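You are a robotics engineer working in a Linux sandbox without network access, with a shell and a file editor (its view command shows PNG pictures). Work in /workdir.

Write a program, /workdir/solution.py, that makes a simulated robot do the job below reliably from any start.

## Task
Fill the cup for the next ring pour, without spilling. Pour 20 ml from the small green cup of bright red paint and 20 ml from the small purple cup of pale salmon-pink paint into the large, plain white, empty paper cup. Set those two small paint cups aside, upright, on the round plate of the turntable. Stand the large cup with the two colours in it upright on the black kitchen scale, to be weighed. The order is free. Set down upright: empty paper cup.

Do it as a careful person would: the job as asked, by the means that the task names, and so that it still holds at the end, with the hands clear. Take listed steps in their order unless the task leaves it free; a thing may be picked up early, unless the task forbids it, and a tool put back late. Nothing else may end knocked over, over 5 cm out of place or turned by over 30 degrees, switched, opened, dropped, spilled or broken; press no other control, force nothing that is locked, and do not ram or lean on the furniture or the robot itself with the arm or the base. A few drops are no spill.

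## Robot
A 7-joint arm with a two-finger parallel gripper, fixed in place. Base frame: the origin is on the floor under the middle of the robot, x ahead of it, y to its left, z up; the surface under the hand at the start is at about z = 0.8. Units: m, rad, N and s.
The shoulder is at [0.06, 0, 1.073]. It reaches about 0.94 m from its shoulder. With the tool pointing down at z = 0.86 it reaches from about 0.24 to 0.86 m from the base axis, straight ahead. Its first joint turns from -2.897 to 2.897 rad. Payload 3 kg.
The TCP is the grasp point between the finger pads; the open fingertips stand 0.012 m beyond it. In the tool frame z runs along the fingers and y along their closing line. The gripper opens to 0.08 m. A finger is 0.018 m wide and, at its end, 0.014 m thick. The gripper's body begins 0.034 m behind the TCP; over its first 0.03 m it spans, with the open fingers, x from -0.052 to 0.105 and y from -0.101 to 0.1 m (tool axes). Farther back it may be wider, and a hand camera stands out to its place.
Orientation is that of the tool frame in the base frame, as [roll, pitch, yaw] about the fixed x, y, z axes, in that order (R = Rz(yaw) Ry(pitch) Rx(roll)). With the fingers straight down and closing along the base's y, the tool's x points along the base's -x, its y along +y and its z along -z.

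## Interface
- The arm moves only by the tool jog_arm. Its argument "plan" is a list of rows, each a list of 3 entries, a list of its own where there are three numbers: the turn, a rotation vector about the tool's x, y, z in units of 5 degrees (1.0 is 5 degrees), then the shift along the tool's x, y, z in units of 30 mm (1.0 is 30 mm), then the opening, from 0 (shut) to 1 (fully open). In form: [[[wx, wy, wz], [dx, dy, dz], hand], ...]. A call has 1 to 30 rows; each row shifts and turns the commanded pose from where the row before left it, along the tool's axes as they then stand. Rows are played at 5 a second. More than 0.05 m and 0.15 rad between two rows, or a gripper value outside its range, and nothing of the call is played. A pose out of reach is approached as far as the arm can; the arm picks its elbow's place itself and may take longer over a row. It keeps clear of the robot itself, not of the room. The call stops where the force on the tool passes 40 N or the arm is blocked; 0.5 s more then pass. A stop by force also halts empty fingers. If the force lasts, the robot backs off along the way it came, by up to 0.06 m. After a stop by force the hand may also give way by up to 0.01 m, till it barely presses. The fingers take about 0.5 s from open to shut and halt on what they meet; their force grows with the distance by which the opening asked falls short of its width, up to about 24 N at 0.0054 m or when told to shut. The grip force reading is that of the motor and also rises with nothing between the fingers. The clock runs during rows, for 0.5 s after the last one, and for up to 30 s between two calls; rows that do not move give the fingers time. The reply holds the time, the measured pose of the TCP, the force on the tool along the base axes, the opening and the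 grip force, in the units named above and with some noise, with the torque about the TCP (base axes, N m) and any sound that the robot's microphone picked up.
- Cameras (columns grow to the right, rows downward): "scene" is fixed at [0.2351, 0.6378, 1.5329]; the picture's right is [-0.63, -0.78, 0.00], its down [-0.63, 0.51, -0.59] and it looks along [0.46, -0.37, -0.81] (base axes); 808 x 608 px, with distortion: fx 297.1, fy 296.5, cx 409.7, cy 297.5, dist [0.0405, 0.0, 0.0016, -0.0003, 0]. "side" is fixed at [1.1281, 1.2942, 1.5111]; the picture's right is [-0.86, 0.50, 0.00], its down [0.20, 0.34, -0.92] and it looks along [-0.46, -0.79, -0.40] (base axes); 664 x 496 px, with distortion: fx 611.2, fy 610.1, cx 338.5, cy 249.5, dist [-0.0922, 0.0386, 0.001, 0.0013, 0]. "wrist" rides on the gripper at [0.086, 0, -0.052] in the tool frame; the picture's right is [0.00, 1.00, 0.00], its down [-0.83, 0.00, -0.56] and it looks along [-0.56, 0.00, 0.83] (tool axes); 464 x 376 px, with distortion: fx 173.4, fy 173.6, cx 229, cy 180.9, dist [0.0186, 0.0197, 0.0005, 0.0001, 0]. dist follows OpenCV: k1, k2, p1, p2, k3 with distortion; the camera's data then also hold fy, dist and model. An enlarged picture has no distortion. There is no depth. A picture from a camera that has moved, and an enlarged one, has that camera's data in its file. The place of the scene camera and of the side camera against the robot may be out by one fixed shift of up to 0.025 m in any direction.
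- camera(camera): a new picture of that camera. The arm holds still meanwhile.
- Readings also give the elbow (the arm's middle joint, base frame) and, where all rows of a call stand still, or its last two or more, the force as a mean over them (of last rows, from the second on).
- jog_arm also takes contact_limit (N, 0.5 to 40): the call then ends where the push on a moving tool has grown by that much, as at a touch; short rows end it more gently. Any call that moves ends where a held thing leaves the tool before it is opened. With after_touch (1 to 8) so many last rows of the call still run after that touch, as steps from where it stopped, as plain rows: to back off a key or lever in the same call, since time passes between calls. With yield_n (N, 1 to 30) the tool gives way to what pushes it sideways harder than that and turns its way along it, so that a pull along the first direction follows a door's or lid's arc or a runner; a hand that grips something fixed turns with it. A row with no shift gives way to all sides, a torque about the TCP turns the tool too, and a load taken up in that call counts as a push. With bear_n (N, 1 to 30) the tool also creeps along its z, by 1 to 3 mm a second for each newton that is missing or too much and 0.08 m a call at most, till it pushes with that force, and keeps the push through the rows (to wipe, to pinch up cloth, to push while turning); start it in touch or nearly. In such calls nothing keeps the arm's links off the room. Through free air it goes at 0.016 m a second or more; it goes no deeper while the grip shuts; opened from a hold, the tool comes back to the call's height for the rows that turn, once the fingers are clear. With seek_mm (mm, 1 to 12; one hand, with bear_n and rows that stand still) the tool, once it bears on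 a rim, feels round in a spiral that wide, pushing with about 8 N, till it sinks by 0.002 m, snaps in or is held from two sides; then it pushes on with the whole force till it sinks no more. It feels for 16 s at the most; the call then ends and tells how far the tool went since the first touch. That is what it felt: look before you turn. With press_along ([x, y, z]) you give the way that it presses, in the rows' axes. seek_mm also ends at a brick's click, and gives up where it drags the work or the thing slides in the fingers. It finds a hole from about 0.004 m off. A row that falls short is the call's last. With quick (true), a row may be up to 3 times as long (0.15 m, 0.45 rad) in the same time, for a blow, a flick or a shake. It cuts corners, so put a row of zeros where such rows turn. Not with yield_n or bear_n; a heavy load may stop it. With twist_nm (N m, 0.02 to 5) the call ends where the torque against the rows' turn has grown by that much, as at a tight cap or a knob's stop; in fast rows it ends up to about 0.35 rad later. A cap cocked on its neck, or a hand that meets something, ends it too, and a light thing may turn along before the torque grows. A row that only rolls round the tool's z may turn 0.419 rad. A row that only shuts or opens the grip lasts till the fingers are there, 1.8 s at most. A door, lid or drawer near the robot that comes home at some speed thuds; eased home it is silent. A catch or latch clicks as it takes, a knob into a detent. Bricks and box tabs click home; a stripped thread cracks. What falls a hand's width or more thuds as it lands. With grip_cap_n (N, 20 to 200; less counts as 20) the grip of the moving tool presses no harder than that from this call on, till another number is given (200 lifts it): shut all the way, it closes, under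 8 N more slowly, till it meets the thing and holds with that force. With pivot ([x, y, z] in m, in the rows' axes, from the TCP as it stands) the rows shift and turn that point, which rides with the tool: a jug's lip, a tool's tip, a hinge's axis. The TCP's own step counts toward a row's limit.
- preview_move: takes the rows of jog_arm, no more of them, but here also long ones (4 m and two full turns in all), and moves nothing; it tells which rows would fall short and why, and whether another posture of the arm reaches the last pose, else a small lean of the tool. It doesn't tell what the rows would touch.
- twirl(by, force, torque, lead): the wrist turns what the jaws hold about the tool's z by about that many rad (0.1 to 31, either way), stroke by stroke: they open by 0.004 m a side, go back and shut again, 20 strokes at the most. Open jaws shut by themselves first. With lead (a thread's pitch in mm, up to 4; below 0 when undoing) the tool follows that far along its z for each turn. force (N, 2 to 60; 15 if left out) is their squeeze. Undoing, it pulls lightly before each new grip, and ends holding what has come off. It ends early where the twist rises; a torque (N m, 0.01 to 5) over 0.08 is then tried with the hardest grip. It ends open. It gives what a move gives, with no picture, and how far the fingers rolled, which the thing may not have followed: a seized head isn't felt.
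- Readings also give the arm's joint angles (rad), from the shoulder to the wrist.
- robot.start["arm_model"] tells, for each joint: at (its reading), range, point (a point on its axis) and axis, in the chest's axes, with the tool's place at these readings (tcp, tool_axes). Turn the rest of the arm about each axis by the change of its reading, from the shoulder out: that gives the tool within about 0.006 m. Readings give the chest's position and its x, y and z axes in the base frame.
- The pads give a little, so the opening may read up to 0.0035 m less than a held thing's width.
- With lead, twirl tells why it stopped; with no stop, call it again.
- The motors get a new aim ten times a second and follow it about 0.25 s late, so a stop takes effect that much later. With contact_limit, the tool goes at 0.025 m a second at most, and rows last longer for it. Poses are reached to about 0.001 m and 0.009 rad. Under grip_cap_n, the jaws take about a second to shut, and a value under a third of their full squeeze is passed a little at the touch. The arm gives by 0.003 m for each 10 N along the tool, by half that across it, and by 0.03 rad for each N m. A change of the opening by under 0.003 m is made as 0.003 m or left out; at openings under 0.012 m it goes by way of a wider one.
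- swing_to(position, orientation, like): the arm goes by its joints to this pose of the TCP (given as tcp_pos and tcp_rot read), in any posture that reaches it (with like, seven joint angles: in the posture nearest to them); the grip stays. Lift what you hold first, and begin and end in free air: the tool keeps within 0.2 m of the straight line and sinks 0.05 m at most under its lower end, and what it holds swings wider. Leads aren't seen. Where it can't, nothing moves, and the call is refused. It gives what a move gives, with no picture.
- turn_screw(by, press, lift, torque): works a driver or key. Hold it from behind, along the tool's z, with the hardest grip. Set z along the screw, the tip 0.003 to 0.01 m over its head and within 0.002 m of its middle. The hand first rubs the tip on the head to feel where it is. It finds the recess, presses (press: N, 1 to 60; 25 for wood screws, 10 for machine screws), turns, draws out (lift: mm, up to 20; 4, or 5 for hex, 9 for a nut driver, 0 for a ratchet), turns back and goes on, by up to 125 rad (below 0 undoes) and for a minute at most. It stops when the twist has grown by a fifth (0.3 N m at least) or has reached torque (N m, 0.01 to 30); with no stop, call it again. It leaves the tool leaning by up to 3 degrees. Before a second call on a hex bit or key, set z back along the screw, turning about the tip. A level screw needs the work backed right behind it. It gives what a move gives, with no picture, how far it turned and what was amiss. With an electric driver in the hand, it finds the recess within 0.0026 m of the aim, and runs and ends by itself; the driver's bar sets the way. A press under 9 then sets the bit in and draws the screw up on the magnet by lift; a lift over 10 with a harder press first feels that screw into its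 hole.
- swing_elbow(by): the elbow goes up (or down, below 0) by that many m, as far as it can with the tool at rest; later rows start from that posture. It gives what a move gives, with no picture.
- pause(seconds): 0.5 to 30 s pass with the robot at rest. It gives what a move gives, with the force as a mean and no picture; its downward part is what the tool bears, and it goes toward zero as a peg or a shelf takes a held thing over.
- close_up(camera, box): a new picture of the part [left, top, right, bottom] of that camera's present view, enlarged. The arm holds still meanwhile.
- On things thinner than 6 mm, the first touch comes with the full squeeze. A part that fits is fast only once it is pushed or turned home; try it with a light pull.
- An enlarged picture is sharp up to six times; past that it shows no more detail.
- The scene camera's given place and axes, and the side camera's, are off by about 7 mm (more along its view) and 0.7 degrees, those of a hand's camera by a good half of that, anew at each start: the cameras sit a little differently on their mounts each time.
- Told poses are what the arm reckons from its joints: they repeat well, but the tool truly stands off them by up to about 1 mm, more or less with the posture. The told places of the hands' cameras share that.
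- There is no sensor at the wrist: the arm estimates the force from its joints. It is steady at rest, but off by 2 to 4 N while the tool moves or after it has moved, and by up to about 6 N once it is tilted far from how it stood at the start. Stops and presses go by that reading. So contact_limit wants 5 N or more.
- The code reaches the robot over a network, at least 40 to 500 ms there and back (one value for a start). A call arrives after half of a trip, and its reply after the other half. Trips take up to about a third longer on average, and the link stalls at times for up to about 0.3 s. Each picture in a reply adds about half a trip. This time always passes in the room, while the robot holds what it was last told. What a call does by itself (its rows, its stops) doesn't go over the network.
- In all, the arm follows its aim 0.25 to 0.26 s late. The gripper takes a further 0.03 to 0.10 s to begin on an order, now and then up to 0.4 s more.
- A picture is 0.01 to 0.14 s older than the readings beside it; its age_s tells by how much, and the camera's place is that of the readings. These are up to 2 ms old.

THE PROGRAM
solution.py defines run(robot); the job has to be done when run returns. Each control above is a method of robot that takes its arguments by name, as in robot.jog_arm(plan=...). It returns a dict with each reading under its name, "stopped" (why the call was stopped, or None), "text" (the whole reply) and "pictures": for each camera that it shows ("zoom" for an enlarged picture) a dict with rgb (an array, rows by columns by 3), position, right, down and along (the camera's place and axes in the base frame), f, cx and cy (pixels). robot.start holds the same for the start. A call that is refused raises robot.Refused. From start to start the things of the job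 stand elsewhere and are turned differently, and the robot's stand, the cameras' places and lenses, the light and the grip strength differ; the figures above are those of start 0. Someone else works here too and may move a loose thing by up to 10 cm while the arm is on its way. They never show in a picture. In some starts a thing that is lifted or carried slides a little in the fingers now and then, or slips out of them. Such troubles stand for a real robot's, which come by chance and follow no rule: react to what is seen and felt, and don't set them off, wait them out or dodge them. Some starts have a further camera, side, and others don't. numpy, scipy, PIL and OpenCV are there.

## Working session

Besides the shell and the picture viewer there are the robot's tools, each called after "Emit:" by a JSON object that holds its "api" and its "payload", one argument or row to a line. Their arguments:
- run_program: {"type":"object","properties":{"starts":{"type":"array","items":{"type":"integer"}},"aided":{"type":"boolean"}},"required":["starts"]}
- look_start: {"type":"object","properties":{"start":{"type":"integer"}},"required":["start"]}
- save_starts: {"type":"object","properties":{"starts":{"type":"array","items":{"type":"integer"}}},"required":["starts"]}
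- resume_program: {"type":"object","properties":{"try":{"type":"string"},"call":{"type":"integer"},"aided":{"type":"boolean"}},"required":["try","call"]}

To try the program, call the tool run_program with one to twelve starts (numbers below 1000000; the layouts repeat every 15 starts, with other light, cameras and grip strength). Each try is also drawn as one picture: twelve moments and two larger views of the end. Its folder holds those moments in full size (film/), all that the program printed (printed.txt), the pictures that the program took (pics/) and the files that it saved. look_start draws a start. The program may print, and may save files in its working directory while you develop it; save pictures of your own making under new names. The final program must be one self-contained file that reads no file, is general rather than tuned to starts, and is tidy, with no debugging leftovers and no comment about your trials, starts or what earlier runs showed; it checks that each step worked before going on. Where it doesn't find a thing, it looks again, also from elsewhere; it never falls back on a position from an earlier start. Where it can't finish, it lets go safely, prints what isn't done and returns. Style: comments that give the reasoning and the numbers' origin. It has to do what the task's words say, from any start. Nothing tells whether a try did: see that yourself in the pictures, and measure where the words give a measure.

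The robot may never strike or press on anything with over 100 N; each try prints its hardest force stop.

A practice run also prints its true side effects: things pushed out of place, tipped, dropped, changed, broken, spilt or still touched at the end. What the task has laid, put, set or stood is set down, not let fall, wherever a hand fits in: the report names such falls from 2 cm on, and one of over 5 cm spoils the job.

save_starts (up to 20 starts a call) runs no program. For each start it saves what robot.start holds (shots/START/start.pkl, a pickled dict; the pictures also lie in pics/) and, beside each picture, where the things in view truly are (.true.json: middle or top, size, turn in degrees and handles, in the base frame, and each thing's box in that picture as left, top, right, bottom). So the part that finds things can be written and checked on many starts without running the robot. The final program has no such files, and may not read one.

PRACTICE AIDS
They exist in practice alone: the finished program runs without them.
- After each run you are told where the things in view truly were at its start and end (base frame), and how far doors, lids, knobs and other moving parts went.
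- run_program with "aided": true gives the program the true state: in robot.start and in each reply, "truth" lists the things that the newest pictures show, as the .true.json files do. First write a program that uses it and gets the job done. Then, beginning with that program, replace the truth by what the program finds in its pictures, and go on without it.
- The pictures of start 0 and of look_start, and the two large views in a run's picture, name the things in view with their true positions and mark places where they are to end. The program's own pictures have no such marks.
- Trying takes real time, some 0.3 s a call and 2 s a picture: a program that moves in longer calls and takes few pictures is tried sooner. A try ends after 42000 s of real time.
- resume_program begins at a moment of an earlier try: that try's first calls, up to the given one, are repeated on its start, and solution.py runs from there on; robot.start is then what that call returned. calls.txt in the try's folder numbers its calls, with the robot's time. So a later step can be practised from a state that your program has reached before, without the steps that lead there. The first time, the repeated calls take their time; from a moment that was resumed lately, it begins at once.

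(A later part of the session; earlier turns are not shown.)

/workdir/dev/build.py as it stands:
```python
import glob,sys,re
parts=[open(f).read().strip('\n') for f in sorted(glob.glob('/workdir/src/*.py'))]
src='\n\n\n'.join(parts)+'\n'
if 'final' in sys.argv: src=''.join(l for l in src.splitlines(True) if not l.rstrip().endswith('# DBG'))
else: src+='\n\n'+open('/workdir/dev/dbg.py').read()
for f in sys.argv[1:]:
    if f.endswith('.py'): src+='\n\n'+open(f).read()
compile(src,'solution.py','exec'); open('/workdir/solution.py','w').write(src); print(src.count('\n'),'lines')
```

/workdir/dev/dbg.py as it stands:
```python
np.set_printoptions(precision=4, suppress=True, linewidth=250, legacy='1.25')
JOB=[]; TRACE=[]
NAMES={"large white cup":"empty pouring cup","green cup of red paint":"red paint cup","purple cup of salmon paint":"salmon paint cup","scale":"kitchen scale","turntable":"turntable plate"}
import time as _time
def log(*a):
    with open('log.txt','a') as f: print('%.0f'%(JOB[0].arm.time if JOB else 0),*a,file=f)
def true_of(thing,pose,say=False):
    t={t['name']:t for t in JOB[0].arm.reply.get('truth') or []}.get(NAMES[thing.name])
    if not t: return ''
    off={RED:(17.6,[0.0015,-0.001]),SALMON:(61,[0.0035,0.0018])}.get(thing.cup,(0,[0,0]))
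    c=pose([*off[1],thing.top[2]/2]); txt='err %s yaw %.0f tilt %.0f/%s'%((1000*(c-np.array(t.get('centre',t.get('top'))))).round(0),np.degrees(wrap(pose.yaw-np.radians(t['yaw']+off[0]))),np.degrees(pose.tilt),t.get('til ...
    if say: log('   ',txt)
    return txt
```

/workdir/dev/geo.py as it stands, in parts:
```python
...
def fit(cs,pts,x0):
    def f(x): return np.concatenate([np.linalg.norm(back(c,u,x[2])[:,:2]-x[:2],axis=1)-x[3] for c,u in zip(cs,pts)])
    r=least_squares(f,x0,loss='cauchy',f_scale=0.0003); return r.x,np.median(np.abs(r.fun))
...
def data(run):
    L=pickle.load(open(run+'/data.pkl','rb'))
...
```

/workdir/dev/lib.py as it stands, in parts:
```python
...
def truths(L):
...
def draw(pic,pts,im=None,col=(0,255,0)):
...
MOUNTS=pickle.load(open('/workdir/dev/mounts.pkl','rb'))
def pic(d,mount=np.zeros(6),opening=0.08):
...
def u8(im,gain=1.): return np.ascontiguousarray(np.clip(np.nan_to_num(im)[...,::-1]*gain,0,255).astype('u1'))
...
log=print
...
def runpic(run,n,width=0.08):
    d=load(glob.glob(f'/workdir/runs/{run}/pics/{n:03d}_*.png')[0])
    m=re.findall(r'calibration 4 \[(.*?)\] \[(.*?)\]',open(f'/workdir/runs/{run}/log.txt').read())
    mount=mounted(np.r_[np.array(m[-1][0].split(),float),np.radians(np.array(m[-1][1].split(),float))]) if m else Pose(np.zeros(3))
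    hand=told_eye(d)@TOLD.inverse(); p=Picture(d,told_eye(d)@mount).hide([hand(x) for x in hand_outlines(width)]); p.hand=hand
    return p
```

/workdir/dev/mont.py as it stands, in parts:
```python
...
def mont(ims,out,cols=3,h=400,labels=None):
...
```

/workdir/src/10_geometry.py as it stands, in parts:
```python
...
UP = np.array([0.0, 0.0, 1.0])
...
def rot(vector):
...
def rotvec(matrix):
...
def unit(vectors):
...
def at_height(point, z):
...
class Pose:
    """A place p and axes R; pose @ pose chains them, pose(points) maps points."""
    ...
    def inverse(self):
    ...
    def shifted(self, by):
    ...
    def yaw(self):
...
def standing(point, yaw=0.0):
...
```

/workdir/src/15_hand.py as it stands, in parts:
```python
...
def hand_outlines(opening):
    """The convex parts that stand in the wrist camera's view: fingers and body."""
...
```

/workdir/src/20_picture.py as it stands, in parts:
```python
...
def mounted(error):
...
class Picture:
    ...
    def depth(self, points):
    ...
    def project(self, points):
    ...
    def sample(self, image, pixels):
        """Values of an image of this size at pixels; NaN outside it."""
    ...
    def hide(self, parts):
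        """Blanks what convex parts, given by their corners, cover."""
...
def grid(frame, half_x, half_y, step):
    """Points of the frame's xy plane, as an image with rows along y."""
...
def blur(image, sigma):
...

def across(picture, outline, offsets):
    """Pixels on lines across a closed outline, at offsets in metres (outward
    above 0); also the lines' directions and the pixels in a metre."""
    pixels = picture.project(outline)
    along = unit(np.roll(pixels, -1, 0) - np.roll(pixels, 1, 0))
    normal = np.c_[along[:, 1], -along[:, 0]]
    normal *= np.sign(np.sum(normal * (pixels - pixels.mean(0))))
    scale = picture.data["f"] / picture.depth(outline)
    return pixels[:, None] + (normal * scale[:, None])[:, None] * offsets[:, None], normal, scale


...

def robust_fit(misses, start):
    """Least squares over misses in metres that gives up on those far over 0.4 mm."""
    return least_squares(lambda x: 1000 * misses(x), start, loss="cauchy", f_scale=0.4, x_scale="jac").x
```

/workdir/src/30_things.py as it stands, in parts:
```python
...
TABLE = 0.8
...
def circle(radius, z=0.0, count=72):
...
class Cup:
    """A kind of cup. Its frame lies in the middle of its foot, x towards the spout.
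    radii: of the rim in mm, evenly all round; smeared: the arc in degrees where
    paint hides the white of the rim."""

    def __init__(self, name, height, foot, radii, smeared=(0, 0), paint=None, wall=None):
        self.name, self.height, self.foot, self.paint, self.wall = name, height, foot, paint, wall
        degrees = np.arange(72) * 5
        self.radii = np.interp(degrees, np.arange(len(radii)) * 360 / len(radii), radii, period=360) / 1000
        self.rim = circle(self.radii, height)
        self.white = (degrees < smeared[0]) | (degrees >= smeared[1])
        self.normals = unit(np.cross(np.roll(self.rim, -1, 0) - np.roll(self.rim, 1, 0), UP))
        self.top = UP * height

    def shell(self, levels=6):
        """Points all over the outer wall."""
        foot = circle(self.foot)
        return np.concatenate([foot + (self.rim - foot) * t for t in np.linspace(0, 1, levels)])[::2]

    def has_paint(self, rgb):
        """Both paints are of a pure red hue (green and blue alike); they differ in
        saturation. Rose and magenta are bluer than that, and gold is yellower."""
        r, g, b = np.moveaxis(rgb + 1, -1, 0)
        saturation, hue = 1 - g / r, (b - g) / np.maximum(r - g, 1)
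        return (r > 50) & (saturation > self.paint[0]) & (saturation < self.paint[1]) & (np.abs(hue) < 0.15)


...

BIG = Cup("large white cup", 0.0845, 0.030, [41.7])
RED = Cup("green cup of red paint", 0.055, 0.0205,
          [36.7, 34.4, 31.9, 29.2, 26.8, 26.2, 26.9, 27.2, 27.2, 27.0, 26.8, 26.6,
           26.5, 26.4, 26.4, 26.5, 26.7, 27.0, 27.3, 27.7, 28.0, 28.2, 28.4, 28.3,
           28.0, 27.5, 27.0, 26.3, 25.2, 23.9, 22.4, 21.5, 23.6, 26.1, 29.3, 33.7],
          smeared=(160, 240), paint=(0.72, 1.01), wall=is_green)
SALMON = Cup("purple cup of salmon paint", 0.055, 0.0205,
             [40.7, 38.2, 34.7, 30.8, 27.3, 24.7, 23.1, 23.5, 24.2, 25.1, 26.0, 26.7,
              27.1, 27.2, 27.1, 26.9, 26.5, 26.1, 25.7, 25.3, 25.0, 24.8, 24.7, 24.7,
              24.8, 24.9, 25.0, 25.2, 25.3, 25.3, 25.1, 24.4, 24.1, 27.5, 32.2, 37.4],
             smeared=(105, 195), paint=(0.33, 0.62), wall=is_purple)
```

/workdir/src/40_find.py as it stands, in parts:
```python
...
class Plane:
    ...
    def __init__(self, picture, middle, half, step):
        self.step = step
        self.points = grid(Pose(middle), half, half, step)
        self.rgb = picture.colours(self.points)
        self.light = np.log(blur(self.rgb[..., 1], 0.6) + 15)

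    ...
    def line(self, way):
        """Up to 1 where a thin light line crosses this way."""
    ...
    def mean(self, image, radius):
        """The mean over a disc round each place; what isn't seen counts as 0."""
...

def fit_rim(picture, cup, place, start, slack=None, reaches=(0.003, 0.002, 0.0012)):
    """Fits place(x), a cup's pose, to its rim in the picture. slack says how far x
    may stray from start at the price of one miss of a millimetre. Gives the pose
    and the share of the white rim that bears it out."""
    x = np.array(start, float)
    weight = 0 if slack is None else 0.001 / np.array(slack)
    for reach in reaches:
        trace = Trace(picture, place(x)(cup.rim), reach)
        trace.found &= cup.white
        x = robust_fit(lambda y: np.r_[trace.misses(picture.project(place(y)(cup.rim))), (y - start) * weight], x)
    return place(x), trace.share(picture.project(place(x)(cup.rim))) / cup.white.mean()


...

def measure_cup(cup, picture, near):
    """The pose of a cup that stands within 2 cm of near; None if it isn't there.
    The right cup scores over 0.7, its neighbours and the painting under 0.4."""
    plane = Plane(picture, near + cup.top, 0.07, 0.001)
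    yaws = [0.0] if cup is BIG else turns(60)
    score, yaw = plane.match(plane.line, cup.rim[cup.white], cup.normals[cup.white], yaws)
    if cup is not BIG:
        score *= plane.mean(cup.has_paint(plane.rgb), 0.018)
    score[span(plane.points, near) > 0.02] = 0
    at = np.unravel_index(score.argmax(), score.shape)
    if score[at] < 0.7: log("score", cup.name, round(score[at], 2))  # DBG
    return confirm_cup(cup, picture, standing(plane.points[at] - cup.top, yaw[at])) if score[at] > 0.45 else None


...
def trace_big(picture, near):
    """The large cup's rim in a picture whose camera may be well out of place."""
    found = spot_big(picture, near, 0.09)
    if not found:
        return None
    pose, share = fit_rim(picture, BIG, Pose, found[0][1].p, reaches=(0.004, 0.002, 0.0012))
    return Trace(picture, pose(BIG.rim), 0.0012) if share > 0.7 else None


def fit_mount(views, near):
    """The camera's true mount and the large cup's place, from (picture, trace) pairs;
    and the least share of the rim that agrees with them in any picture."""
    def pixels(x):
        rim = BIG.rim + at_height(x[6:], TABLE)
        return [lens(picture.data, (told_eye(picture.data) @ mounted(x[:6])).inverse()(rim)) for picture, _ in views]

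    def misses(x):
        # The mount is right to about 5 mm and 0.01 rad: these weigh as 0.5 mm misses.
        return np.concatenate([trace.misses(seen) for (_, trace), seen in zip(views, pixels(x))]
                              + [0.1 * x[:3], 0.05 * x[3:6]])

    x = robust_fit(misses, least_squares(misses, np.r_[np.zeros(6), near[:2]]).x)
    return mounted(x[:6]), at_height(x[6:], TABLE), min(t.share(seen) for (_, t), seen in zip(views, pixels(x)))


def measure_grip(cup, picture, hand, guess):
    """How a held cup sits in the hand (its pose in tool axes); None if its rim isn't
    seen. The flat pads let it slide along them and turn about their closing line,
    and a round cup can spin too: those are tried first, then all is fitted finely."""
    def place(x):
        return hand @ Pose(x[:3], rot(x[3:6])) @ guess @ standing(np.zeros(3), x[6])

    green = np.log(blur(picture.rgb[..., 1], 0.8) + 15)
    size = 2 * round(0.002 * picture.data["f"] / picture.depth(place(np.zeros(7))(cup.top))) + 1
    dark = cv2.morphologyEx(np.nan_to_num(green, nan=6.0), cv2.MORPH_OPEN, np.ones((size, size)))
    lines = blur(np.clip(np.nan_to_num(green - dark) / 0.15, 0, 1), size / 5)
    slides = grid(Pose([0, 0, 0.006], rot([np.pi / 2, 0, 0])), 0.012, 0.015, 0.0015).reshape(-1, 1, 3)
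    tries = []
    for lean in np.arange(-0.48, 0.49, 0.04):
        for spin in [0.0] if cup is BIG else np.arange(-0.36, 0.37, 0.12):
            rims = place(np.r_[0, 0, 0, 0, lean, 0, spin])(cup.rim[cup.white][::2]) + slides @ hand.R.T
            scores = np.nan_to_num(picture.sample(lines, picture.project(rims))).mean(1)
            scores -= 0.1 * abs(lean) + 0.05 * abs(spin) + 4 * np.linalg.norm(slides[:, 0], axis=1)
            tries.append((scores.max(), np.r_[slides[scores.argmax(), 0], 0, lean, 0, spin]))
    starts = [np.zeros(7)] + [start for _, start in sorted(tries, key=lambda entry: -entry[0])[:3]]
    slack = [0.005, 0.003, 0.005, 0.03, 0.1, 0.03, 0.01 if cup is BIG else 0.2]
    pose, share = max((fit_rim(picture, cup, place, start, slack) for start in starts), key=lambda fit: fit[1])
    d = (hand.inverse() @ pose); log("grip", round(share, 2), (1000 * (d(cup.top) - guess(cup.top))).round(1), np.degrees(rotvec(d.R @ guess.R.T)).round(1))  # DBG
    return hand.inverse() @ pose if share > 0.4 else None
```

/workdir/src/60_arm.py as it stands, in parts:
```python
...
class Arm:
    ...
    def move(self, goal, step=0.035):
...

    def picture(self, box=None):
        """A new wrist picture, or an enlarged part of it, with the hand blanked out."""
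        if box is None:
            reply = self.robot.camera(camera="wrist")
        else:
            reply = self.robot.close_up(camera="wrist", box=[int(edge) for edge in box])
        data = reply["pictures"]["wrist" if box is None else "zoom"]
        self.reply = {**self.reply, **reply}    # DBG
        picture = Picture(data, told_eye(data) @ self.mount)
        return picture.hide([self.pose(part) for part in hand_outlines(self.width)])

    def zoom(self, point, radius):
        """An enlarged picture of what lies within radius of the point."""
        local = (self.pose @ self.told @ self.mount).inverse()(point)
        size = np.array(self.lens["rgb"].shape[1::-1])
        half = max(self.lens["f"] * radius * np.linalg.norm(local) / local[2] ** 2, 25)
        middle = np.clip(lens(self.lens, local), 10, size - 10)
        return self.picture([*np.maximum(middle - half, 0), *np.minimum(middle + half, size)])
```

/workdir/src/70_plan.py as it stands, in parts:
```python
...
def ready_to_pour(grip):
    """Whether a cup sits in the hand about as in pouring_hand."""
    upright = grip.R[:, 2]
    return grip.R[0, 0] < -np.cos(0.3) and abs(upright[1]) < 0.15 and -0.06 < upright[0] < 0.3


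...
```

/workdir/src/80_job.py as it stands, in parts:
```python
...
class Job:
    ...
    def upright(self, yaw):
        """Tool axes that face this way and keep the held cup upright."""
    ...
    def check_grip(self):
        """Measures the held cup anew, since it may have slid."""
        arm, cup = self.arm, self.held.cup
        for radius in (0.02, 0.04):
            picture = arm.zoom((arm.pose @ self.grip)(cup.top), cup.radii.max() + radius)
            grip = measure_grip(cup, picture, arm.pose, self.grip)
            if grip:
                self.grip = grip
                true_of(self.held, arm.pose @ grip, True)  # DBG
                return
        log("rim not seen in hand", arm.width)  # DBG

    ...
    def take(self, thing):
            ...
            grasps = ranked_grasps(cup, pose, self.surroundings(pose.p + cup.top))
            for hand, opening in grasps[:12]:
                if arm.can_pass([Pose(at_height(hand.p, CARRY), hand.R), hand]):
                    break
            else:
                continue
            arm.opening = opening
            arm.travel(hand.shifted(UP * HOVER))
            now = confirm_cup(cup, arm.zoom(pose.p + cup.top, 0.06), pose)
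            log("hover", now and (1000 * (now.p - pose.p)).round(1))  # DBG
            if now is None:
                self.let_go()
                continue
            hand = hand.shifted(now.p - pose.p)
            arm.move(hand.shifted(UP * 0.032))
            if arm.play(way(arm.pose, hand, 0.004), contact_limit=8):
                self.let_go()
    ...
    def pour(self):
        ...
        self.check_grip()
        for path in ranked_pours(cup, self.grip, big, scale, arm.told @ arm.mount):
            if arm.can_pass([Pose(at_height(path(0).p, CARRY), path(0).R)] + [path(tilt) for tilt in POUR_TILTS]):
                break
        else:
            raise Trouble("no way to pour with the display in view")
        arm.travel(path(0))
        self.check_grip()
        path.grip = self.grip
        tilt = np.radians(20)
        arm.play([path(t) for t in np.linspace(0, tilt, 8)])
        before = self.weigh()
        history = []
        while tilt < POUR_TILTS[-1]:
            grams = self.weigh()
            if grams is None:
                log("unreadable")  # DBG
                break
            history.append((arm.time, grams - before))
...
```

Emit:
{"api": "run_program", "payload": {
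  "starts": [0],
  "aided": true
}}

```text
start 0: the program crashed; ended at 186 s after 151 calls; force stops 0; side effects: cup salmon is still touched; picture: runs/012_start0/film.png
truly, at the start (base frame, m): red paint cup middle [0.911, 0.15, 0.827], turned -90.0 degrees; empty pouring cup middle [0.595, 0.201, 0.842], turned 87.0 degrees; turntable plate top [0.45, 0.53, 0.87], turned -90.0 degrees; salmon paint cup middle [0.603, 0.068, 0.827], turned -59.0 degrees; kitchen scale pan top [0.468, -0.1, 0.818], turned -90.0 degrees; kitchen scale middle [0.45, -0.1, 0.809], turned -90.0 degrees; kitchen scale tare button middle [0.364, -0.155, 0.819], slid to -0.0 (shut 0.0, open 0.002); navy paint cup middle [0.732, 0.063, 0.827], turned -90.0 degrees
truly, at the end (base frame, m): red paint cup middle [0.911, 0.15, 0.827], turned -90.0 degrees; empty pouring cup middle [0.483, -0.1, 0.86], turned 72.0 degrees; turntable plate top [0.45, 0.53, 0.87], turned -90.0 degrees; salmon paint cup middle [0.443, -0.12, 0.956], turned -18.0 degrees; kitchen scale pan top [0.468, -0.1, 0.818], turned -90.0 degrees; kitchen scale middle [0.45, -0.1, 0.809], turned -90.0 degrees; kitchen scale tare button middle [0.364, -0.155, 0.819], slid to -0.0 (shut 0.0, open 0.002); airbrush middle [0.66, -0.291, 0.806], turned 82.0 degrees; navy paint cup middle [0.732, 0.063, 0.827], turned -90.0 degrees; rose paint cup middle [0.811, 0.076, 0.827], turned -90.0 degrees; wet painting middle [0.868, -0.179, 0.826], turned -96.0 degrees
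truly, parts that move: kitchen scale tare button slides from 0 (shut) to 2 (open) mm: -0 at the start, -0 to -0 on the way, -0 at the end; turntable turns from 0 (shut) to 360 (open) degrees: -0 at the start, -0 to 0.3 on the way, 0.3 at the end; torch gas knob turns from 0 (shut) to 120 (open) degrees: 0 at the start, 0 to 0 on the way, 0 at the end; torch ignition button slides from 0 (shut) to 5 (open) mm: -0 at the start, -0 to -0 on the way, -0 at the end; second leg lock turns from 0 (shut) to 70 (open) degrees: -0 at the start, -0 to -0 on the way, -0 at the end; airbrush trigger slides from 0 (shut) to 4 (open) mm: -0 at the start, -0 to -0 on the way, -0 at the end
Traceback (most recent call last):
  File "solution.py", line 1199, in run
    job.run()
    ~~~~~~~^^
  File "solution.py", line 1188, in run
    self.pour()
    ~~~~~~~~~^^
  File "solution.py", line 1148, in pour
    arm.play([path(t) for t in np.linspace(0, tilt, 8)])
    ~~~~~~~~^^^^^^^^^^^^^^^^^^^^^^^^^^^^^^^^^^^^^^^^^^^^
  File "solution.py", line 705, in play
    reply = self.note(self.robot.jog_arm(plan=self.rows(poses[first:first + 30]), **limits))
                      ~~~~~~~~~~~~~~~~~~^^^^^^^^^^^^^^^^^^^^^^^^^^^^^^^^^^^^^^^^^^^^^^^^^^^
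Refused: row 1 steps farther than a row can; nothing moved
```

```bash
cd /workdir && tail -n +7 runs/012_start0/log.txt | cut -c1-1200
```

```text
43 located large white cup [0.5958 0.2022 0.8   ] -1 err [1. 1. 0.] yaw -88 tilt 0/0
50 grasps 26 [(0.0361, 0.026, [0.07, 0.14, -0.0]), (0.0715, 0.026, [-0.07, -0.14, 0.0])]
54 share large white cup 0.68
54 hover [0.2 0.5 0. ]
61 shut 0.0046 24.2 [0.8, 0.9, 0.6]
61 grip 0.31 [ 0.7  0.3 -1.5] [-0.2  0.1 -0. ]
61 grip 0.28 [ 1.4  0.1 -1.8] [-0.3  0.4 -0.1]
61 rim not seen in hand 0.0046
63 grip 0.35 [ 1.6 -0.  -1.6] [-0.4  1.3 -0. ]
63 grip 0.28 [ 1.   0.7 -0.9] [-0.4  1.  -0.1]
63 rim not seen in hand 0.0046
65 grip 0.46 [-0.2  0.2 -0.4] [0.4 0.  0. ]
65     err [0. 1. 1.] yaw -87 tilt 0/0
69 located scale [ 0.4511 -0.0993  0.818 ] 0 err [1. 1. 9.] yaw 90 tilt 0/0
73 grip 0.29 [ 1.8  0.3 -0. ] [-1.   1.1 -0. ]
73 grip 0.29 [ 1.4 -0.1 -1. ] [-0.4  0.8  0. ]
73 rim not seen in hand 0.0046
78 stopped: stopped in row 9: the force on the tool changed by as much as was asked; the commanded pose now lies on the row's line, as far along as the tool got [0.0, 1.3, 0.7] [ 0.4878 -0.1369  0.8902] 0.0046
78 down stopped in row 9: the force on the tool changed by as much as was asked; the commanded pose now lies on the row's line, as far along as the tool got [-0.4 -0.1  0.3] [0.0, 1.3, 0.7]
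85 located purple cup of salmon paint [0.599 0.066 0.8  ] 2 err [-1. -0.  1.] yaw -0 tilt 0/0
92 grasps 132 [(0.0551, 0.063, [-0.09, 0.0, -0.05]), (0.06, 0.065, [0.09, -0.0, -0.05])]
97 share purple cup of salmon paint 0.5
97 hover None
103 located purple cup of salmon paint [0.5993 0.0658 0.8   ] 2 err [-0. -0.  1.] yaw -0 tilt 0/0
110 grasps 132 [(0.0558, 0.063, [-0.09, 0.0, -0.05]), (0.0638, 0.065, [0.08, -0.0, -0.05])]
115 share purple cup of salmon paint 0.57
115 hover [-0.8  0.5  0. ]
121 shut 0.0474 18.8 [0.0, 0.1, 1.1]
121 grip 0.65 [-21.1   5.   21.8] [ 0.5 30.1  3.3]
121     err [  8.   4. -18.] yaw -6 tilt 30/0
123 grip 0.69 [-0.7  2.1  0.6] [ 1.9 -0.7  3.8]
123     err [  9.   6. -19.] yaw -10 tilt 29/0
126 grip 0.67 [-10.3  -1.8   8.8] [19.6 -5.  22.4]
126     err [ 21.   0. -28.] yaw -40 tilt 26/0
130 located turntable [0.4488 0.5317 0.87  ] 0 err [-1.  2.  0.] yaw 90 tilt 0/None
134 grip 0.63 [-0.4  1.8 -0.9] [ 1.  -2.1  9.5]
134     err [ -7.  32. -15.] yaw -45 tilt 4/26
140 down None [ 0.   0.4 -5.4] [0.9, 0.6, 0.6]
148 score purple cup of salmon paint 0.59
148 located purple cup of salmon paint [0.4267 0.4543 0.87  ] 103 err [ 2.  1. -0.] yaw -0 tilt 0/0
155 grasps 126 [(0.0251, 0.063, [0.9, 0.0, -0.05]), (0.0254, 0.065, [1.08, 0.0, -0.05])]
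161 hover [0.4 0.4 0. ]
167 shut 0.047 18.7 [1.5, -0.3, 1.2]
167 grip 0.69 [-20.6   6.4  21.6] [ 1.3 27.7  4.2]
167     err [ -7.   8. -20.] yaw -6 tilt 28/1
169 grip 0.7 [-9.2  0.3  7. ] [13.2 -3.6 18.2]
169     err [ -7.  19. -26.] yaw -29 tilt 25/1
171 grip 0.74 [-0.   0.3  0.2] [ 0.3  0.5 -0.9]
171     err [ -7.  19. -27.] yaw -29 tilt 25/1
179 located scale [ 0.4515 -0.0989  0.818 ] 0 err [2. 1. 9.] yaw 90 tilt 0/0
180 located large white cup [ 0.4838 -0.0981  0.818 ] 1 err [1. 2. 0.] yaw -71 tilt 0/0
180 grip 0.69 [-0.   0.5  0.4] [ 9.9 -1.7 16.4]
180     err [ 30.  -4. -16.] yaw -44 tilt 1/25
180 pours [(0.3, 0), (0.3, -5), (0.28, -10), (0.26, -15)]
186 grip 0.69 [-1.1 -1.6  0.1] [ -4.9   1.  -10.2]
186     err [ 21.  24. -17.] yaw -32 tilt 0/25
```

```bash
cd /workdir && grep -n "close_up\|grip_cap" runs/012_start0/calls.txt | cut -c1-70 | awk -F: '$1>44 && $1<135' | tr '\n' ';' | sed 's/close_up(camera//g; s/  */ /g' | cut -c1-1800; ls runs/012_start0/pics/*.png | sed 's/.*\///; s/_zoom.png//' | tr '\n' ' '
```

```text
45:45 54.6 s close_up;49:49 60.7 s close_up;50:50 61.0 s close_up;52:52 62.9 s close_up;53:53 63.2 s close_up;55:55 65.5 s close_up;57:57 69.4 s close_up;61:61 73.4 s close_up;62:62 73.7 s close_up;69:69 85.5 s close_up;70:70 85.8 s close_up;72:72 87.4 s close_up;74:74 89.0 s close_up;76:76 90.6 s close_up;78:78 92.2 s close_up;82:82 97.3 s close_up;86:86 103.1 s close_up;87:87 103.3 s close_up;89:89 104.8 s close_up;91:91 106.4 s close_up;93:93 108.0 s close_up;95:95 109.6 s close_up;99:99 114.8 s close_up;103:103 120.8 s close_up;105:105 123.0 s close_up;107:107 125.6 s close_up;109:109 129.6 s close_up;113:113 134.3 s close_up;120:120 148.6 s close_up;121:121 148.8 s close_up;123:123 150.4 s close_up;125:125 151.9 s close_up;127:127 153.6 s close_up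;129:129 155.2 s close_up;133:133 161.0 s close_up;
000_scene.png 000_side.png 000_wrist.png 002_wrist.png 003 004 007_wrist.png 008 009 011_wrist.png 012 013 016_wrist.png 017 018 020 024 029 034 038 039 041 043 046 048 053 058 059 061 062 064 067 071 072 081 082 085 087 089 091 096 101 102 105 107 109 111 116 121 123 126 128 133 142 143 145 147 149 151 156 161 163 165 168 170 171 175 
```

```bash
cd /workdir && python3 dev/mont.py v/a.png 4 290 $(for n in 058 067 096 116 121 126 133 175; do echo runs/012_start0/pics/${n}_zoom.png; done)
```

```text
(no output)
```

View /workdir/v/a.png

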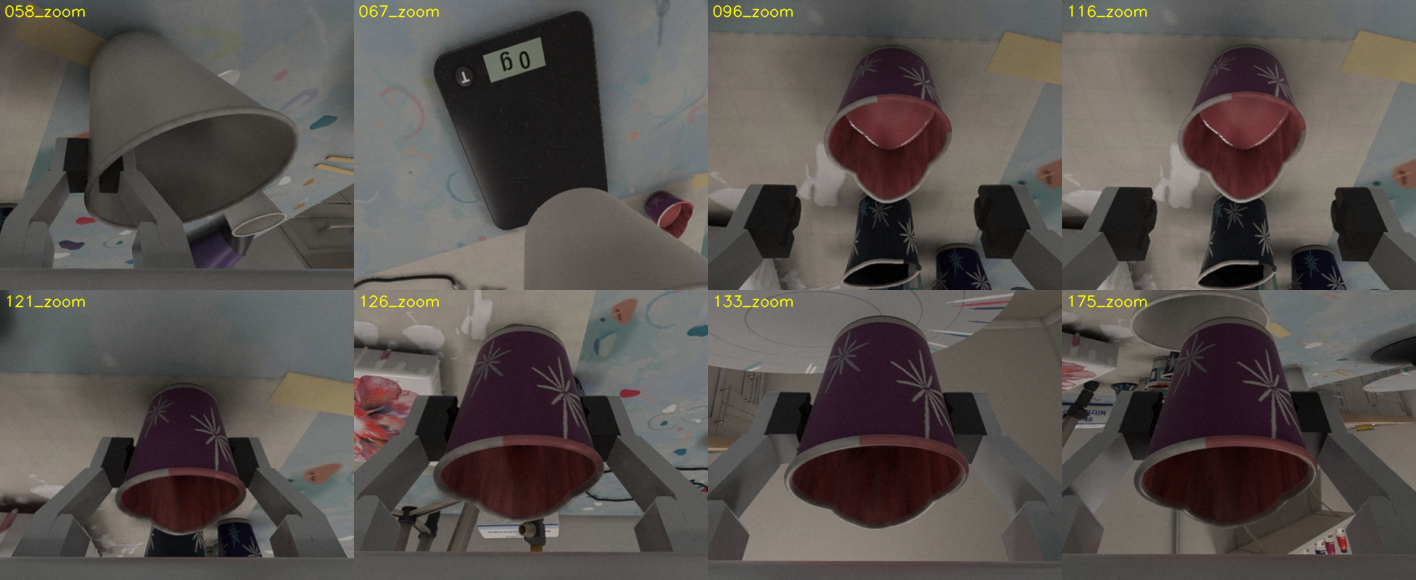

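```bash
cd /workdir && python3 - <<'E'
s=open('src/20_picture.py').read()
a=s.index("def across")
s=s[:a]+'''def whiteness(rgb, sigma):
    """The log of the weakest colour: high on white paper, low on paint and printed walls."""
    return np.log(blur(rgb, sigma).min(-1) + 15)


def across(picture, outline):
    """A closed outline's pixels, and at each the step in pixels for a metre outward."""
    pixels = picture.project(outline)
    along = unit(np.roll(pixels, -1, 0) - np.roll(pixels, 1, 0))
    normal = np.c_[along[:, 1], -along[:, 0]]
    normal *= np.sign(np.sum(normal * (pixels - pixels.mean(0))))
    return pixels, normal * (picture.data["f"] / picture.depth(outline))[:, None]


class Mark:
    """A closed line on a cup that is whiter at one offset (outward, in metres) than
    at others. use picks the points that count; near_side only those facing the camera."""

    def __init__(self, points, light, darks, use=True, near_side=False):
        self.points, self.light, self.darks, self.near_side = points, light, darks, near_side
        self.use = np.broadcast_to(use, len(points))

    def shown(self, picture, pose):
        facing = np.sum(unit(self.points * [1, 1, 0]) * unit(pose.inverse()(picture.eye.p) - self.points), 1)
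        return self.use & (facing > 0.3 if self.near_side else True)

    def strength(self, picture, image, pixels, outward):
        light = picture.sample(image, pixels + outward * self.light)
        steps = np.array([light - picture.sample(image, pixels + outward * dark) for dark in self.darks])
        return steps.min(0) + 0.05 * np.clip(steps.sum(0), -1, 1)


class Trace:
    """Where a mark shows within reach of where a cup's pose puts it."""

    def __init__(self, picture, mark, pose, reach):
        self.mark = mark
        pixels, self.outward = across(picture, pose(mark.points))
        offsets = np.arange(-reach, reach + 1e-6, 0.0002)[:, None]
        lines = pixels[:, None] + self.outward[:, None] * offsets
        strength = mark.strength(picture, whiteness(picture.rgb, 0.8), lines, self.outward[:, None])
        self.shown = mark.shown(picture, pose) & np.isfinite(strength[:, len(offsets) // 2])
        strength = ndimage.uniform_filter1d(np.nan_to_num(strength, nan=-1.0), 5, axis=1)
        self.pixels = lines[np.arange(len(lines)), strength.argmax(1)]
        self.found = self.shown & (strength.max(1) > 0.025)

    def misses(self, pixels):
        """How far, in metres, the mark's projected points lie off what was found."""
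        return np.sum((pixels - self.pixels) * self.outward, 1) / np.sum(self.outward ** 2, 1) * self.found

    def hits(self, pixels):
        """How many of them lie on it, to 0.6 mm."""
        return np.sum(self.found & (np.abs(self.misses(pixels)) < 0.0006))


'''+s[s.index("def robust_fit"):]
open('src/20_picture.py','w').write(s)

s=open('src/30_things.py').read()
s=s.replace('''        self.top = UP * height
''','''        self.top = UP * height
        # From afar the rolled rim, 2.2 mm thick, is a light line. Close by it lies in
        # the hand's shadow, and only its edges against the cup itself can be relied on;
        # on a printed cup so can the white band round the foot.
        self.far_marks = [Mark(self.rim, 0.0, (-0.002, 0.002), self.white)]
        roll = self.rim - UP * 0.001
        self.near_marks = [Mark(roll, -0.0005, (-0.0017,))]
        if wall:
            self.near_marks += [Mark(roll, 0.0005, (0.0017,), near_side=True),
                                Mark(circle(foot, 0.002), 0.0006, (-0.0006,), near_side=True)]
''')
open('src/30_things.py','w').write(s)

s=open('src/40_find.py').read()
s=s.replace("self.light = np.log(blur(self.rgb[..., 1], 0.6) + 15)","self.light = whiteness(self.rgb, 0.6)")
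a=s.index("def fit_rim"); b=s.index("def measure_cup")
s=s[:a]+'''def fit_marks(picture, marks, place, start, slack=None):
    """Fits place(x), a cup's pose, to the picture. slack says how far x may stray
    from start at the price of one miss of a millimetre. Gives the pose and the
    share of the marks in view that bears it out."""
    x = np.array(start, float)
    weight = 0 if slack is None else 0.001 / np.array(slack)

    def pixels(y):
        return [picture.project(place(y)(mark.points)) for mark in marks]

    for reach in (0.003, 0.002, 0.0014):
        traces = [Trace(picture, mark, place(x), reach) for mark in marks]
        x = robust_fit(lambda y: np.concatenate([*map(Trace.misses, traces, pixels(y)), (y - start) * weight]), x)
    return place(x), sum(map(Trace.hits, traces, pixels(x))) / max(sum(t.shown.sum() for t in traces), 40)


def confirm_cup(marks, picture, pose):
    """A standing cup's pose, made finer; None if the cup isn't within 3 mm of there."""
    pose, share = fit_marks(picture, marks, lambda x: standing([x[0], x[1], pose.p[2]], x[2]),
                            [*pose.p[:2], pose.yaw], [0.01, 0.01, 0.3])
    if share < 0.8: log("share", round(share, 2))  # DBG
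    return pose if share > 0.55 else None


'''+s[b:]
s=s.replace("return confirm_cup(cup, picture, standing(plane.points[at] - cup.top, yaw[at])) if score[at] > 0.45 else None","if score[at] < 0.45:\n        return None\n    return confirm_cup(cup.far_marks, picture, standing(plane.points[at] - cup.top, yaw[at]))")
s=s.replace('''    pose, share = fit_rim(picture, BIG, Pose, found[0][1].p, reaches=(0.004, 0.002, 0.0012))
    return Trace(picture, pose(BIG.rim), 0.0012) if share > 0.7 else None''','''    pose, share = fit_marks(picture, BIG.far_marks, Pose, found[0][1].p)
    return Trace(picture, BIG.far_marks[0], pose, 0.0014) if share > 0.6 else None''')
s=s.replace("    return mounted(x[:6]), at_height(x[6:], TABLE), min(t.share(seen) for (_, t), seen in zip(views, pixels(x)))","    share = min(trace.hits(seen) / trace.shown.sum() for (_, trace), seen in zip(views, pixels(x)))\n    return mounted(x[:6]), at_height(x[6:], TABLE), share")
a=s.index("def measure_grip")
s=s[:a]+'''def measure_grip(cup, picture, hand, guess):
    """How a held cup sits in the hand (its pose in tool axes); None if it isn't seen.
    Between the flat pads it can slide, swing about their closing line and spin:
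    those are tried coarsely first, then the best tries are fitted finely."""
    def place(x):
        return hand @ Pose(x[:3], rot(x[3:6])) @ guess @ standing(np.zeros(3), x[6])

    image = whiteness(picture.rgb, 0.0006 * picture.data["f"] / picture.depth(place(np.zeros(7))(cup.top)))
    slides = grid(Pose([0, 0, 0.005], rot([np.pi / 2, 0, 0])), 0.009, 0.012, 0.0015).reshape(-1, 1, 3)
    tries = []
    for swing in np.arange(-0.4, 0.41, 0.04):
        for spin in [0.0] if cup is BIG else np.arange(-0.3, 0.31, 0.15):
            pose, strengths = place(np.r_[0, 0, 0, 0, swing, 0, spin]), []
            for mark in cup.near_marks:
                shown, points = mark.shown(picture, pose), pose(mark.points)
                if shown.any():
                    pixels = picture.project(points[shown] + slides @ hand.R.T)
                    strengths.append(mark.strength(picture, image, pixels, across(picture, points)[1][shown]))
            scores = np.clip(np.nan_to_num(np.hstack(strengths)) / 0.12, -0.5, 1).mean(1)
            tries.append((scores.max(), np.r_[slides[scores.argmax(), 0], 0, swing, 0, spin]))
    starts = [np.zeros(7)] + [start for _, start in sorted(tries, key=lambda entry: -entry[0])[:3]]
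    slack = [0.005, 0.003, 0.005, 0.03, 0.1, 0.03, 0.01 if cup is BIG else 0.1]
    fits = [fit_marks(picture, cup.near_marks, place, start, slack) for start in starts]
    pose, share = max(fits, key=lambda fit: fit[1] + 0.08 * (fit is fits[0]))     # no change is likeliest
    d = (hand.inverse() @ pose); log("grip", np.round([f[1] for f in fits], 2), (1000 * (d(cup.top) - guess(cup.top))).round(1), np.degrees(rotvec(d.R @ guess.R.T)).round(1))  # DBG
    return hand.inverse() @ pose if share > 0.6 else None
'''
open('src/40_find.py','w').write(s)
s=open('src/80_job.py').read()
s=s.replace("now = confirm_cup(cup, arm","now = confirm_cup(cup.near_marks, arm")
open('src/80_job.py','w').write(s)
E
cat > /tmp/b.py <<'E'
exec(open('/workdir/dev/lib.py').read())
R='012_start0'; ims=[]
def show(p,cup,pose):
    im=u8(p.rgb,1.8)
    for m in cup.near_marks:
        t=Trace(p,m,pose,0.002); draw(p,pose(m.points)[t.shown],im)
        for u in t.pixels[t.found]: cv2.circle(im,(int(u[0]),int(u[1])),1,(0,0,255),-1)
    ims.append(im)
S=standing([0.5993,0.0658,0.8],np.radians(2)); B=Pose([0.5958,0.2022,0.8])
for n,cup,P,w in[(53,BIG,B,.026),(96,SALMON,S,.063),(116,SALMON,S,.063)]:
    p=runpic(R,n,w); q=confirm_cup(cup.near_marks,p,P); print(n,q and ((q.p-P.p),q.yaw)); 
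    for sh in (0.008,0.02,0.1): confirm_cup(cup.near_marks,p,P.shifted([sh,0,0]))
    if n!=96: show(p,cup,q or P)
for ns,cup,P,w in[((58,61,64,71),BIG,B,.0046),((121,123,126,133,175),SALMON,S,.047)]:
    g=runpic(R,ns[0]).hand.inverse()@P
    for n in ns:
        p=runpic(R,n,w); t0=time.time(); q=measure_grip(cup,p,p.hand,g)
        if n in(58,64,121,133): show(p,cup,p.hand@(q or g))
    print(time.time()-t0,'perturbed')
    for d in([0,0,-.008,0,0,0],[0,0,0,0,.25,0],[.004,0,-.005,0,-.2,0]):
        q=measure_grip(cup,p,p.hand,mounted(np.array(d))@g); print('   ',q and ((q(cup.top)-g(cup.top)),np.degrees(rotvec(q.R@g.R.T)).round(1)))
mont(ims,'v/a.png',3,350)
E
python3 /tmp/b.py 2>&1 | grep -v Warn
```

```text
share 0.5
53 None
share 0.27
share 0.29
share 0.1
96 (array([ 0.0005, -0.    ,  0.    ]), np.float64(0.038091223857744966))
share 0.58
share 0.23
share 0.3
116 (array([-0., -0.,  0.]), np.float64(0.03427603721979438))
share 0.24
share 0.22
share 0.32
grip [0.98 1.   1.   1.  ] [-0.   0.5 -1.7] [-0.3  0.1  0. ]
grip [1.   0.98 0.98 0.98] [-0.1  0.6 -1.4] [-0.4  0.2  0. ]
grip [0.98 0.95 0.95 0.9 ] [-0.1  0.5 -1.5] [ 0.1 -0.1  0. ]
grip [0.95 1.   1.   0.68] [ 0.7 -0.2 -2. ] [-0.1  0.6 -0. ]
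0.26618242263793945 perturbed
grip [0.26 1.   1.   1.  ] [ 0.6 -0.1  6.1] [-0.2  0.5 -0. ]
    (array([ 0.0006, -0.0001, -0.0019]), array([-0.2,  0.5, -0. ]))
grip [0.4  0.95 0.93 1.  ] [ 2.3 -0.2 -1.7] [ -0.2 -13.8  -0. ]
    (array([ 0.0007, -0.0002, -0.0019]), array([-0.2,  0.5, -0.1]))
grip [0.5  0.95 1.   0.71] [-4.5 -0.2  2.6] [-0.2 12.   0. ]
    (array([ 0.0007, -0.0002, -0.002 ]), array([-0.2,  0.6,  0. ]))
grip [0.83 0.79 0.81 0.84] [-2.8  2.   0.9] [-1.  -1.5  2.2]
grip [0.91 0.85 0.89 0.9 ] [-2.8  2.   1. ] [-0.8 -1.6  2.3]
grip [0.87 0.86 0.86 0.84] [-2.6  2.1  0.7] [-1.1 -1.6  1. ]
grip [0.86 0.86 0.86 0.86] [-2.3  1.9  0.5] [-0.4 -2.1  4.6]
grip [0.83 0.88 0.9  0.83] [-0.8  2.2 -1.2] [-0.3 -1.7  2.3]
0.7907540798187256 perturbed
grip [0.59 0.87 0.87 0.87] [-0.7  2.2  6.8] [-0.6 -1.8  3. ]
    (array([-0.0007,  0.0022, -0.0012]), array([-0.6, -1.8,  3. ]))
grip [0.45 0.88 0.88 0.86] [ 3.   2.2 -1.8] [ -0.1 -16.1   2.5]
    (array([-0.0008,  0.0022, -0.0012]), array([-0.4, -1.7,  2.4]))
grip [0.56 0.88 0.87 0.87] [-7.8  2.3  3.6] [-0.6  9.7  2.6]
    (array([-0.0008,  0.0023, -0.0012]), array([-0.3, -1.7,  2.6]))
```

View /workdir/v/a.png

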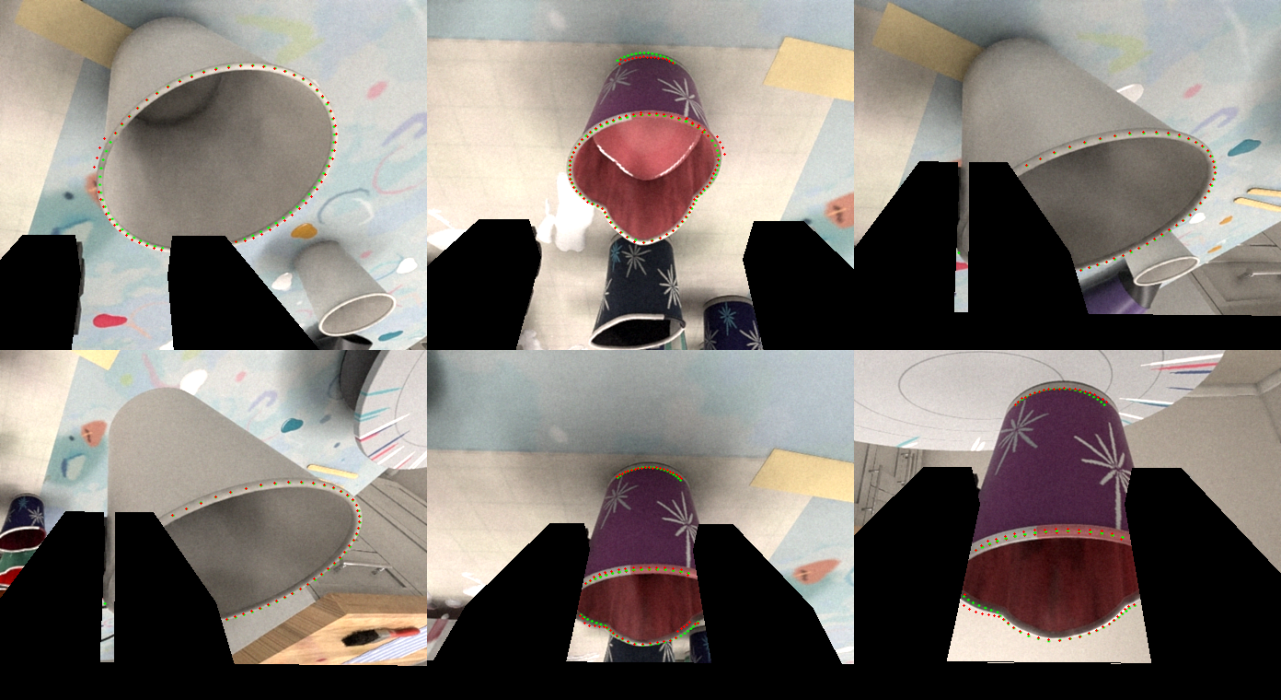

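```bash
cd /workdir && python3 - <<'E'
s=open('src/20_picture.py').read()
s=s.replace('''        self.pixels = lines[np.arange(len(lines)), strength.argmax(1)]
        self.found = self.shown & (strength.max(1) > 0.025)
''','''        # Of two clear peaks the nearer one wins, since the background has edges too.
        peak = (strength > 0.025) & (strength == ndimage.maximum_filter1d(strength, 7, axis=1))
        rating = np.where(peak, np.minimum(strength, 0.1) - 15 * np.abs(offsets.T), -1)
        self.pixels = lines[np.arange(len(lines)), rating.argmax(1)]
        self.found = self.shown & peak.any(1)
''')
open('src/20_picture.py','w').write(s)
s=open('src/60_arm.py').read()
s=s.replace("def picture(self, box=None):","def picture(self, box=None, blank=True):").replace("return picture.hide([self.pose(part) for part in hand_outlines(self.width)])","return picture.hide([self.pose(part) for part in hand_outlines(self.width) if blank])")
s=s.replace("def zoom(self, point, radius):","def zoom(self, point, radius, blank=True):").replace("*np.minimum(middle + half, size)])","*np.minimum(middle + half, size)], blank)")
open('src/60_arm.py','w').write(s)
s=open('src/80_job.py').read()
s=s.replace("cup.radii.max() + radius)","cup.radii.max() + radius, blank=cup is BIG)").replace("for radius in (0.02, 0.04):","for radius in (0.01, 0.03):")
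open('src/80_job.py','w').write(s)
s=open('dev/lib.py').read()
s=s.replace("hand_outlines(width)])","hand_outlines(width) if width])")
open('dev/lib.py','w').write(s)
E
cat > /tmp/b.py <<'E'
exec(open('/workdir/dev/lib.py').read())
log=lambda *a:0
# shape parameters: roll drop, half thickness
def rate(cup,obs,mk,grid_):
    out=[]
    for par in grid_:
        m=mk(*par); E=[]
        for p,P in obs:
            t=Trace(p,m,P,0.002); E+=list(t.misses(p.project(P(m.points)))[t.found])
        out.append((np.mean(np.minimum(np.abs(E),0.001))*1000,par))
    return sorted(out)[:3]
obs=[]
for s in range(12):
    L=data(f'runs/009_start{s}'); T=truths(L); c=at_height(T['empty pouring cup']['centre'],TABLE)
    for d in L[14:17]:
        p=pic(d,MOUNTS[s]); P=measure_cup(BIG,p,c)
        if P: obs.append((p,P))
print(len(obs))
obs+=[(runpic('012_start0',53,.026),Pose([0.5958,0.2022,0.8]))]*6+[(runpic('012_start0',58,.0046),Pose([0.5960,0.2027,0.8]))]*6
print(rate(BIG,obs,lambda z,h:Mark(BIG.rim-UP*z/1000,-h/1000+0.0006,(-h/1000-0.0006,)),[(z,h) for z in(-0.5,0,0.5,1,1.5) for h in(0.8,1.1,1.4,1.7)]))
obs={RED:[],SALMON:[]}
for s in range(12):
    L=data(f'runs/009_start{s}'); T=truths(L)
    for cup,n in((RED,'red paint cup'),(SALMON,'salmon paint cup')):
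        for d in L:
            if d['tag']==n: p=pic(d,MOUNTS[s]); obs[cup].append((p,measure_cup(cup,p,at_height(T[n]['centre'],TABLE))))
for cup in obs:
    print(sum(o[1] is None for o in obs[cup]),rate(cup,obs[cup],lambda z,h:Mark(cup.rim-UP*z/1000,-h/1000+0.0006,(-h/1000-0.0006,)),[(z,h) for z in(-0.5,0,0.5,1,1.5) for h in(0.8,1.1,1.4,1.7)]))
    print(rate(cup,obs[cup],lambda z,h:Mark(cup.rim-UP*z/1000,h/1000-0.0006,(h/1000+0.0006,),near_side=True),[(z,h) for z in(0,0.5,1) for h in(0.8,1.1,1.4,1.7)]))
    print(rate(cup,obs[cup],lambda z,r,x,y:Mark(circle(r/1000,z/1000)+[x/1000,y/1000,0],0.0006,(-0.0006,),near_side=True),[(z,r,x,y) for z in(2,3,4) for r in(19,20,21) for x in(0,1,2) for y in(-1,0,1)]))
E
python3 /tmp/b.py 2>&1 | grep -v Warn | sed 's/np.float64//g'
```

```text
36
[((0.2110903426791278), (0, 0.8)), ((0.2960747663551406), (-0.5, 1.1)), ((0.3065420560747663), (-0.5, 0.8))]
0 [((0.1839120370370371), (0.5, 1.4)), ((0.24618055555555543), (0, 1.4)), ((0.26319444444444456), (1, 1.4))]
[((0.20714285714285688), (1, 0.8)), ((0.21721068249258177), (0, 1.1)), ((0.2476190476190481), (0.5, 0.8))]
[((0.37696969696969695), (3, 21, 1, -1)), ((0.4194528875379941), (3, 21, 2, -1)), ((0.4677018633540379), (2, 21, 1, 0))]
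0 [((0.1847222222222225), (0.5, 1.1)), ((0.1943287037037039), (0, 1.1)), ((0.2454861111111112), (1, 1.1))]
[((0.10256410256410232), (0.5, 1.1)), ((0.14358974358974402), (1, 0.8)), ((0.16440677966101755), (0, 1.1))]
[((0.45454545454545486), (3, 20, 1, 1)), ((0.45846153846153853), (2, 20, 2, 1)), ((0.4866666666666666), (4, 21, 2, 1))]
```

```bash
cd /workdir && python3 - <<'E'
s=open('src/30_things.py').read()
a=s.index("        roll = self.rim"); b=s.index("    def shell")
s=s[:a]+'''        middle = self.rim - UP * 0.0003
        self.near_marks = [Mark(middle, 0.0006 - roll, (-0.0006 - roll,))]
        if wall:
            self.near_marks += [Mark(middle, roll - 0.0006, (roll + 0.0006,), near_side=True),
                                Mark(circle(foot, 0.003) + [0.001, 0, 0], 0.0006, (-0.0006,), near_side=True)]

'''+s[b:]
s=s.replace("def __init__(self, name, height, foot, radii,","def __init__(self, name, height, foot, roll, radii,")
s=s.replace("0.0845, 0.030,","0.0845, 0.030, 0.0008,").replace("0.055, 0.0205,","0.055, 0.0205, 0.0012,")
s=s.replace("radii: of the rim in mm, evenly all round; smeared: the arc in degrees where\n    paint hides the white of the rim.","foot, roll: the radii of the foot and of the rim's rolled edge; radii: of the rim\n    in mm, evenly all round; smeared: the arc in degrees where paint hides its white;\n    paint: the range of the paint's saturation; wall: a test for the wall's colour.")
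s=s.replace("the rolled rim, 2.2 mm thick, is a light line","the rolled rim is a light line")
open('src/30_things.py','w').write(s)
s=open('src/70_plan.py').read()
s=s.replace("-0.06 < upright[0] < 0.3","-0.3 < upright[0] < 0.06")
open('src/70_plan.py','w').write(s)
s=open('src/80_job.py').read()
s=s.replace("        path.grip = self.grip\n","        path.grip = self.grip\n        arm.move(path(0))\n")
open('src/80_job.py','w').write(s)
E
python3 dev/build.py
```

```text
1254 lines
```

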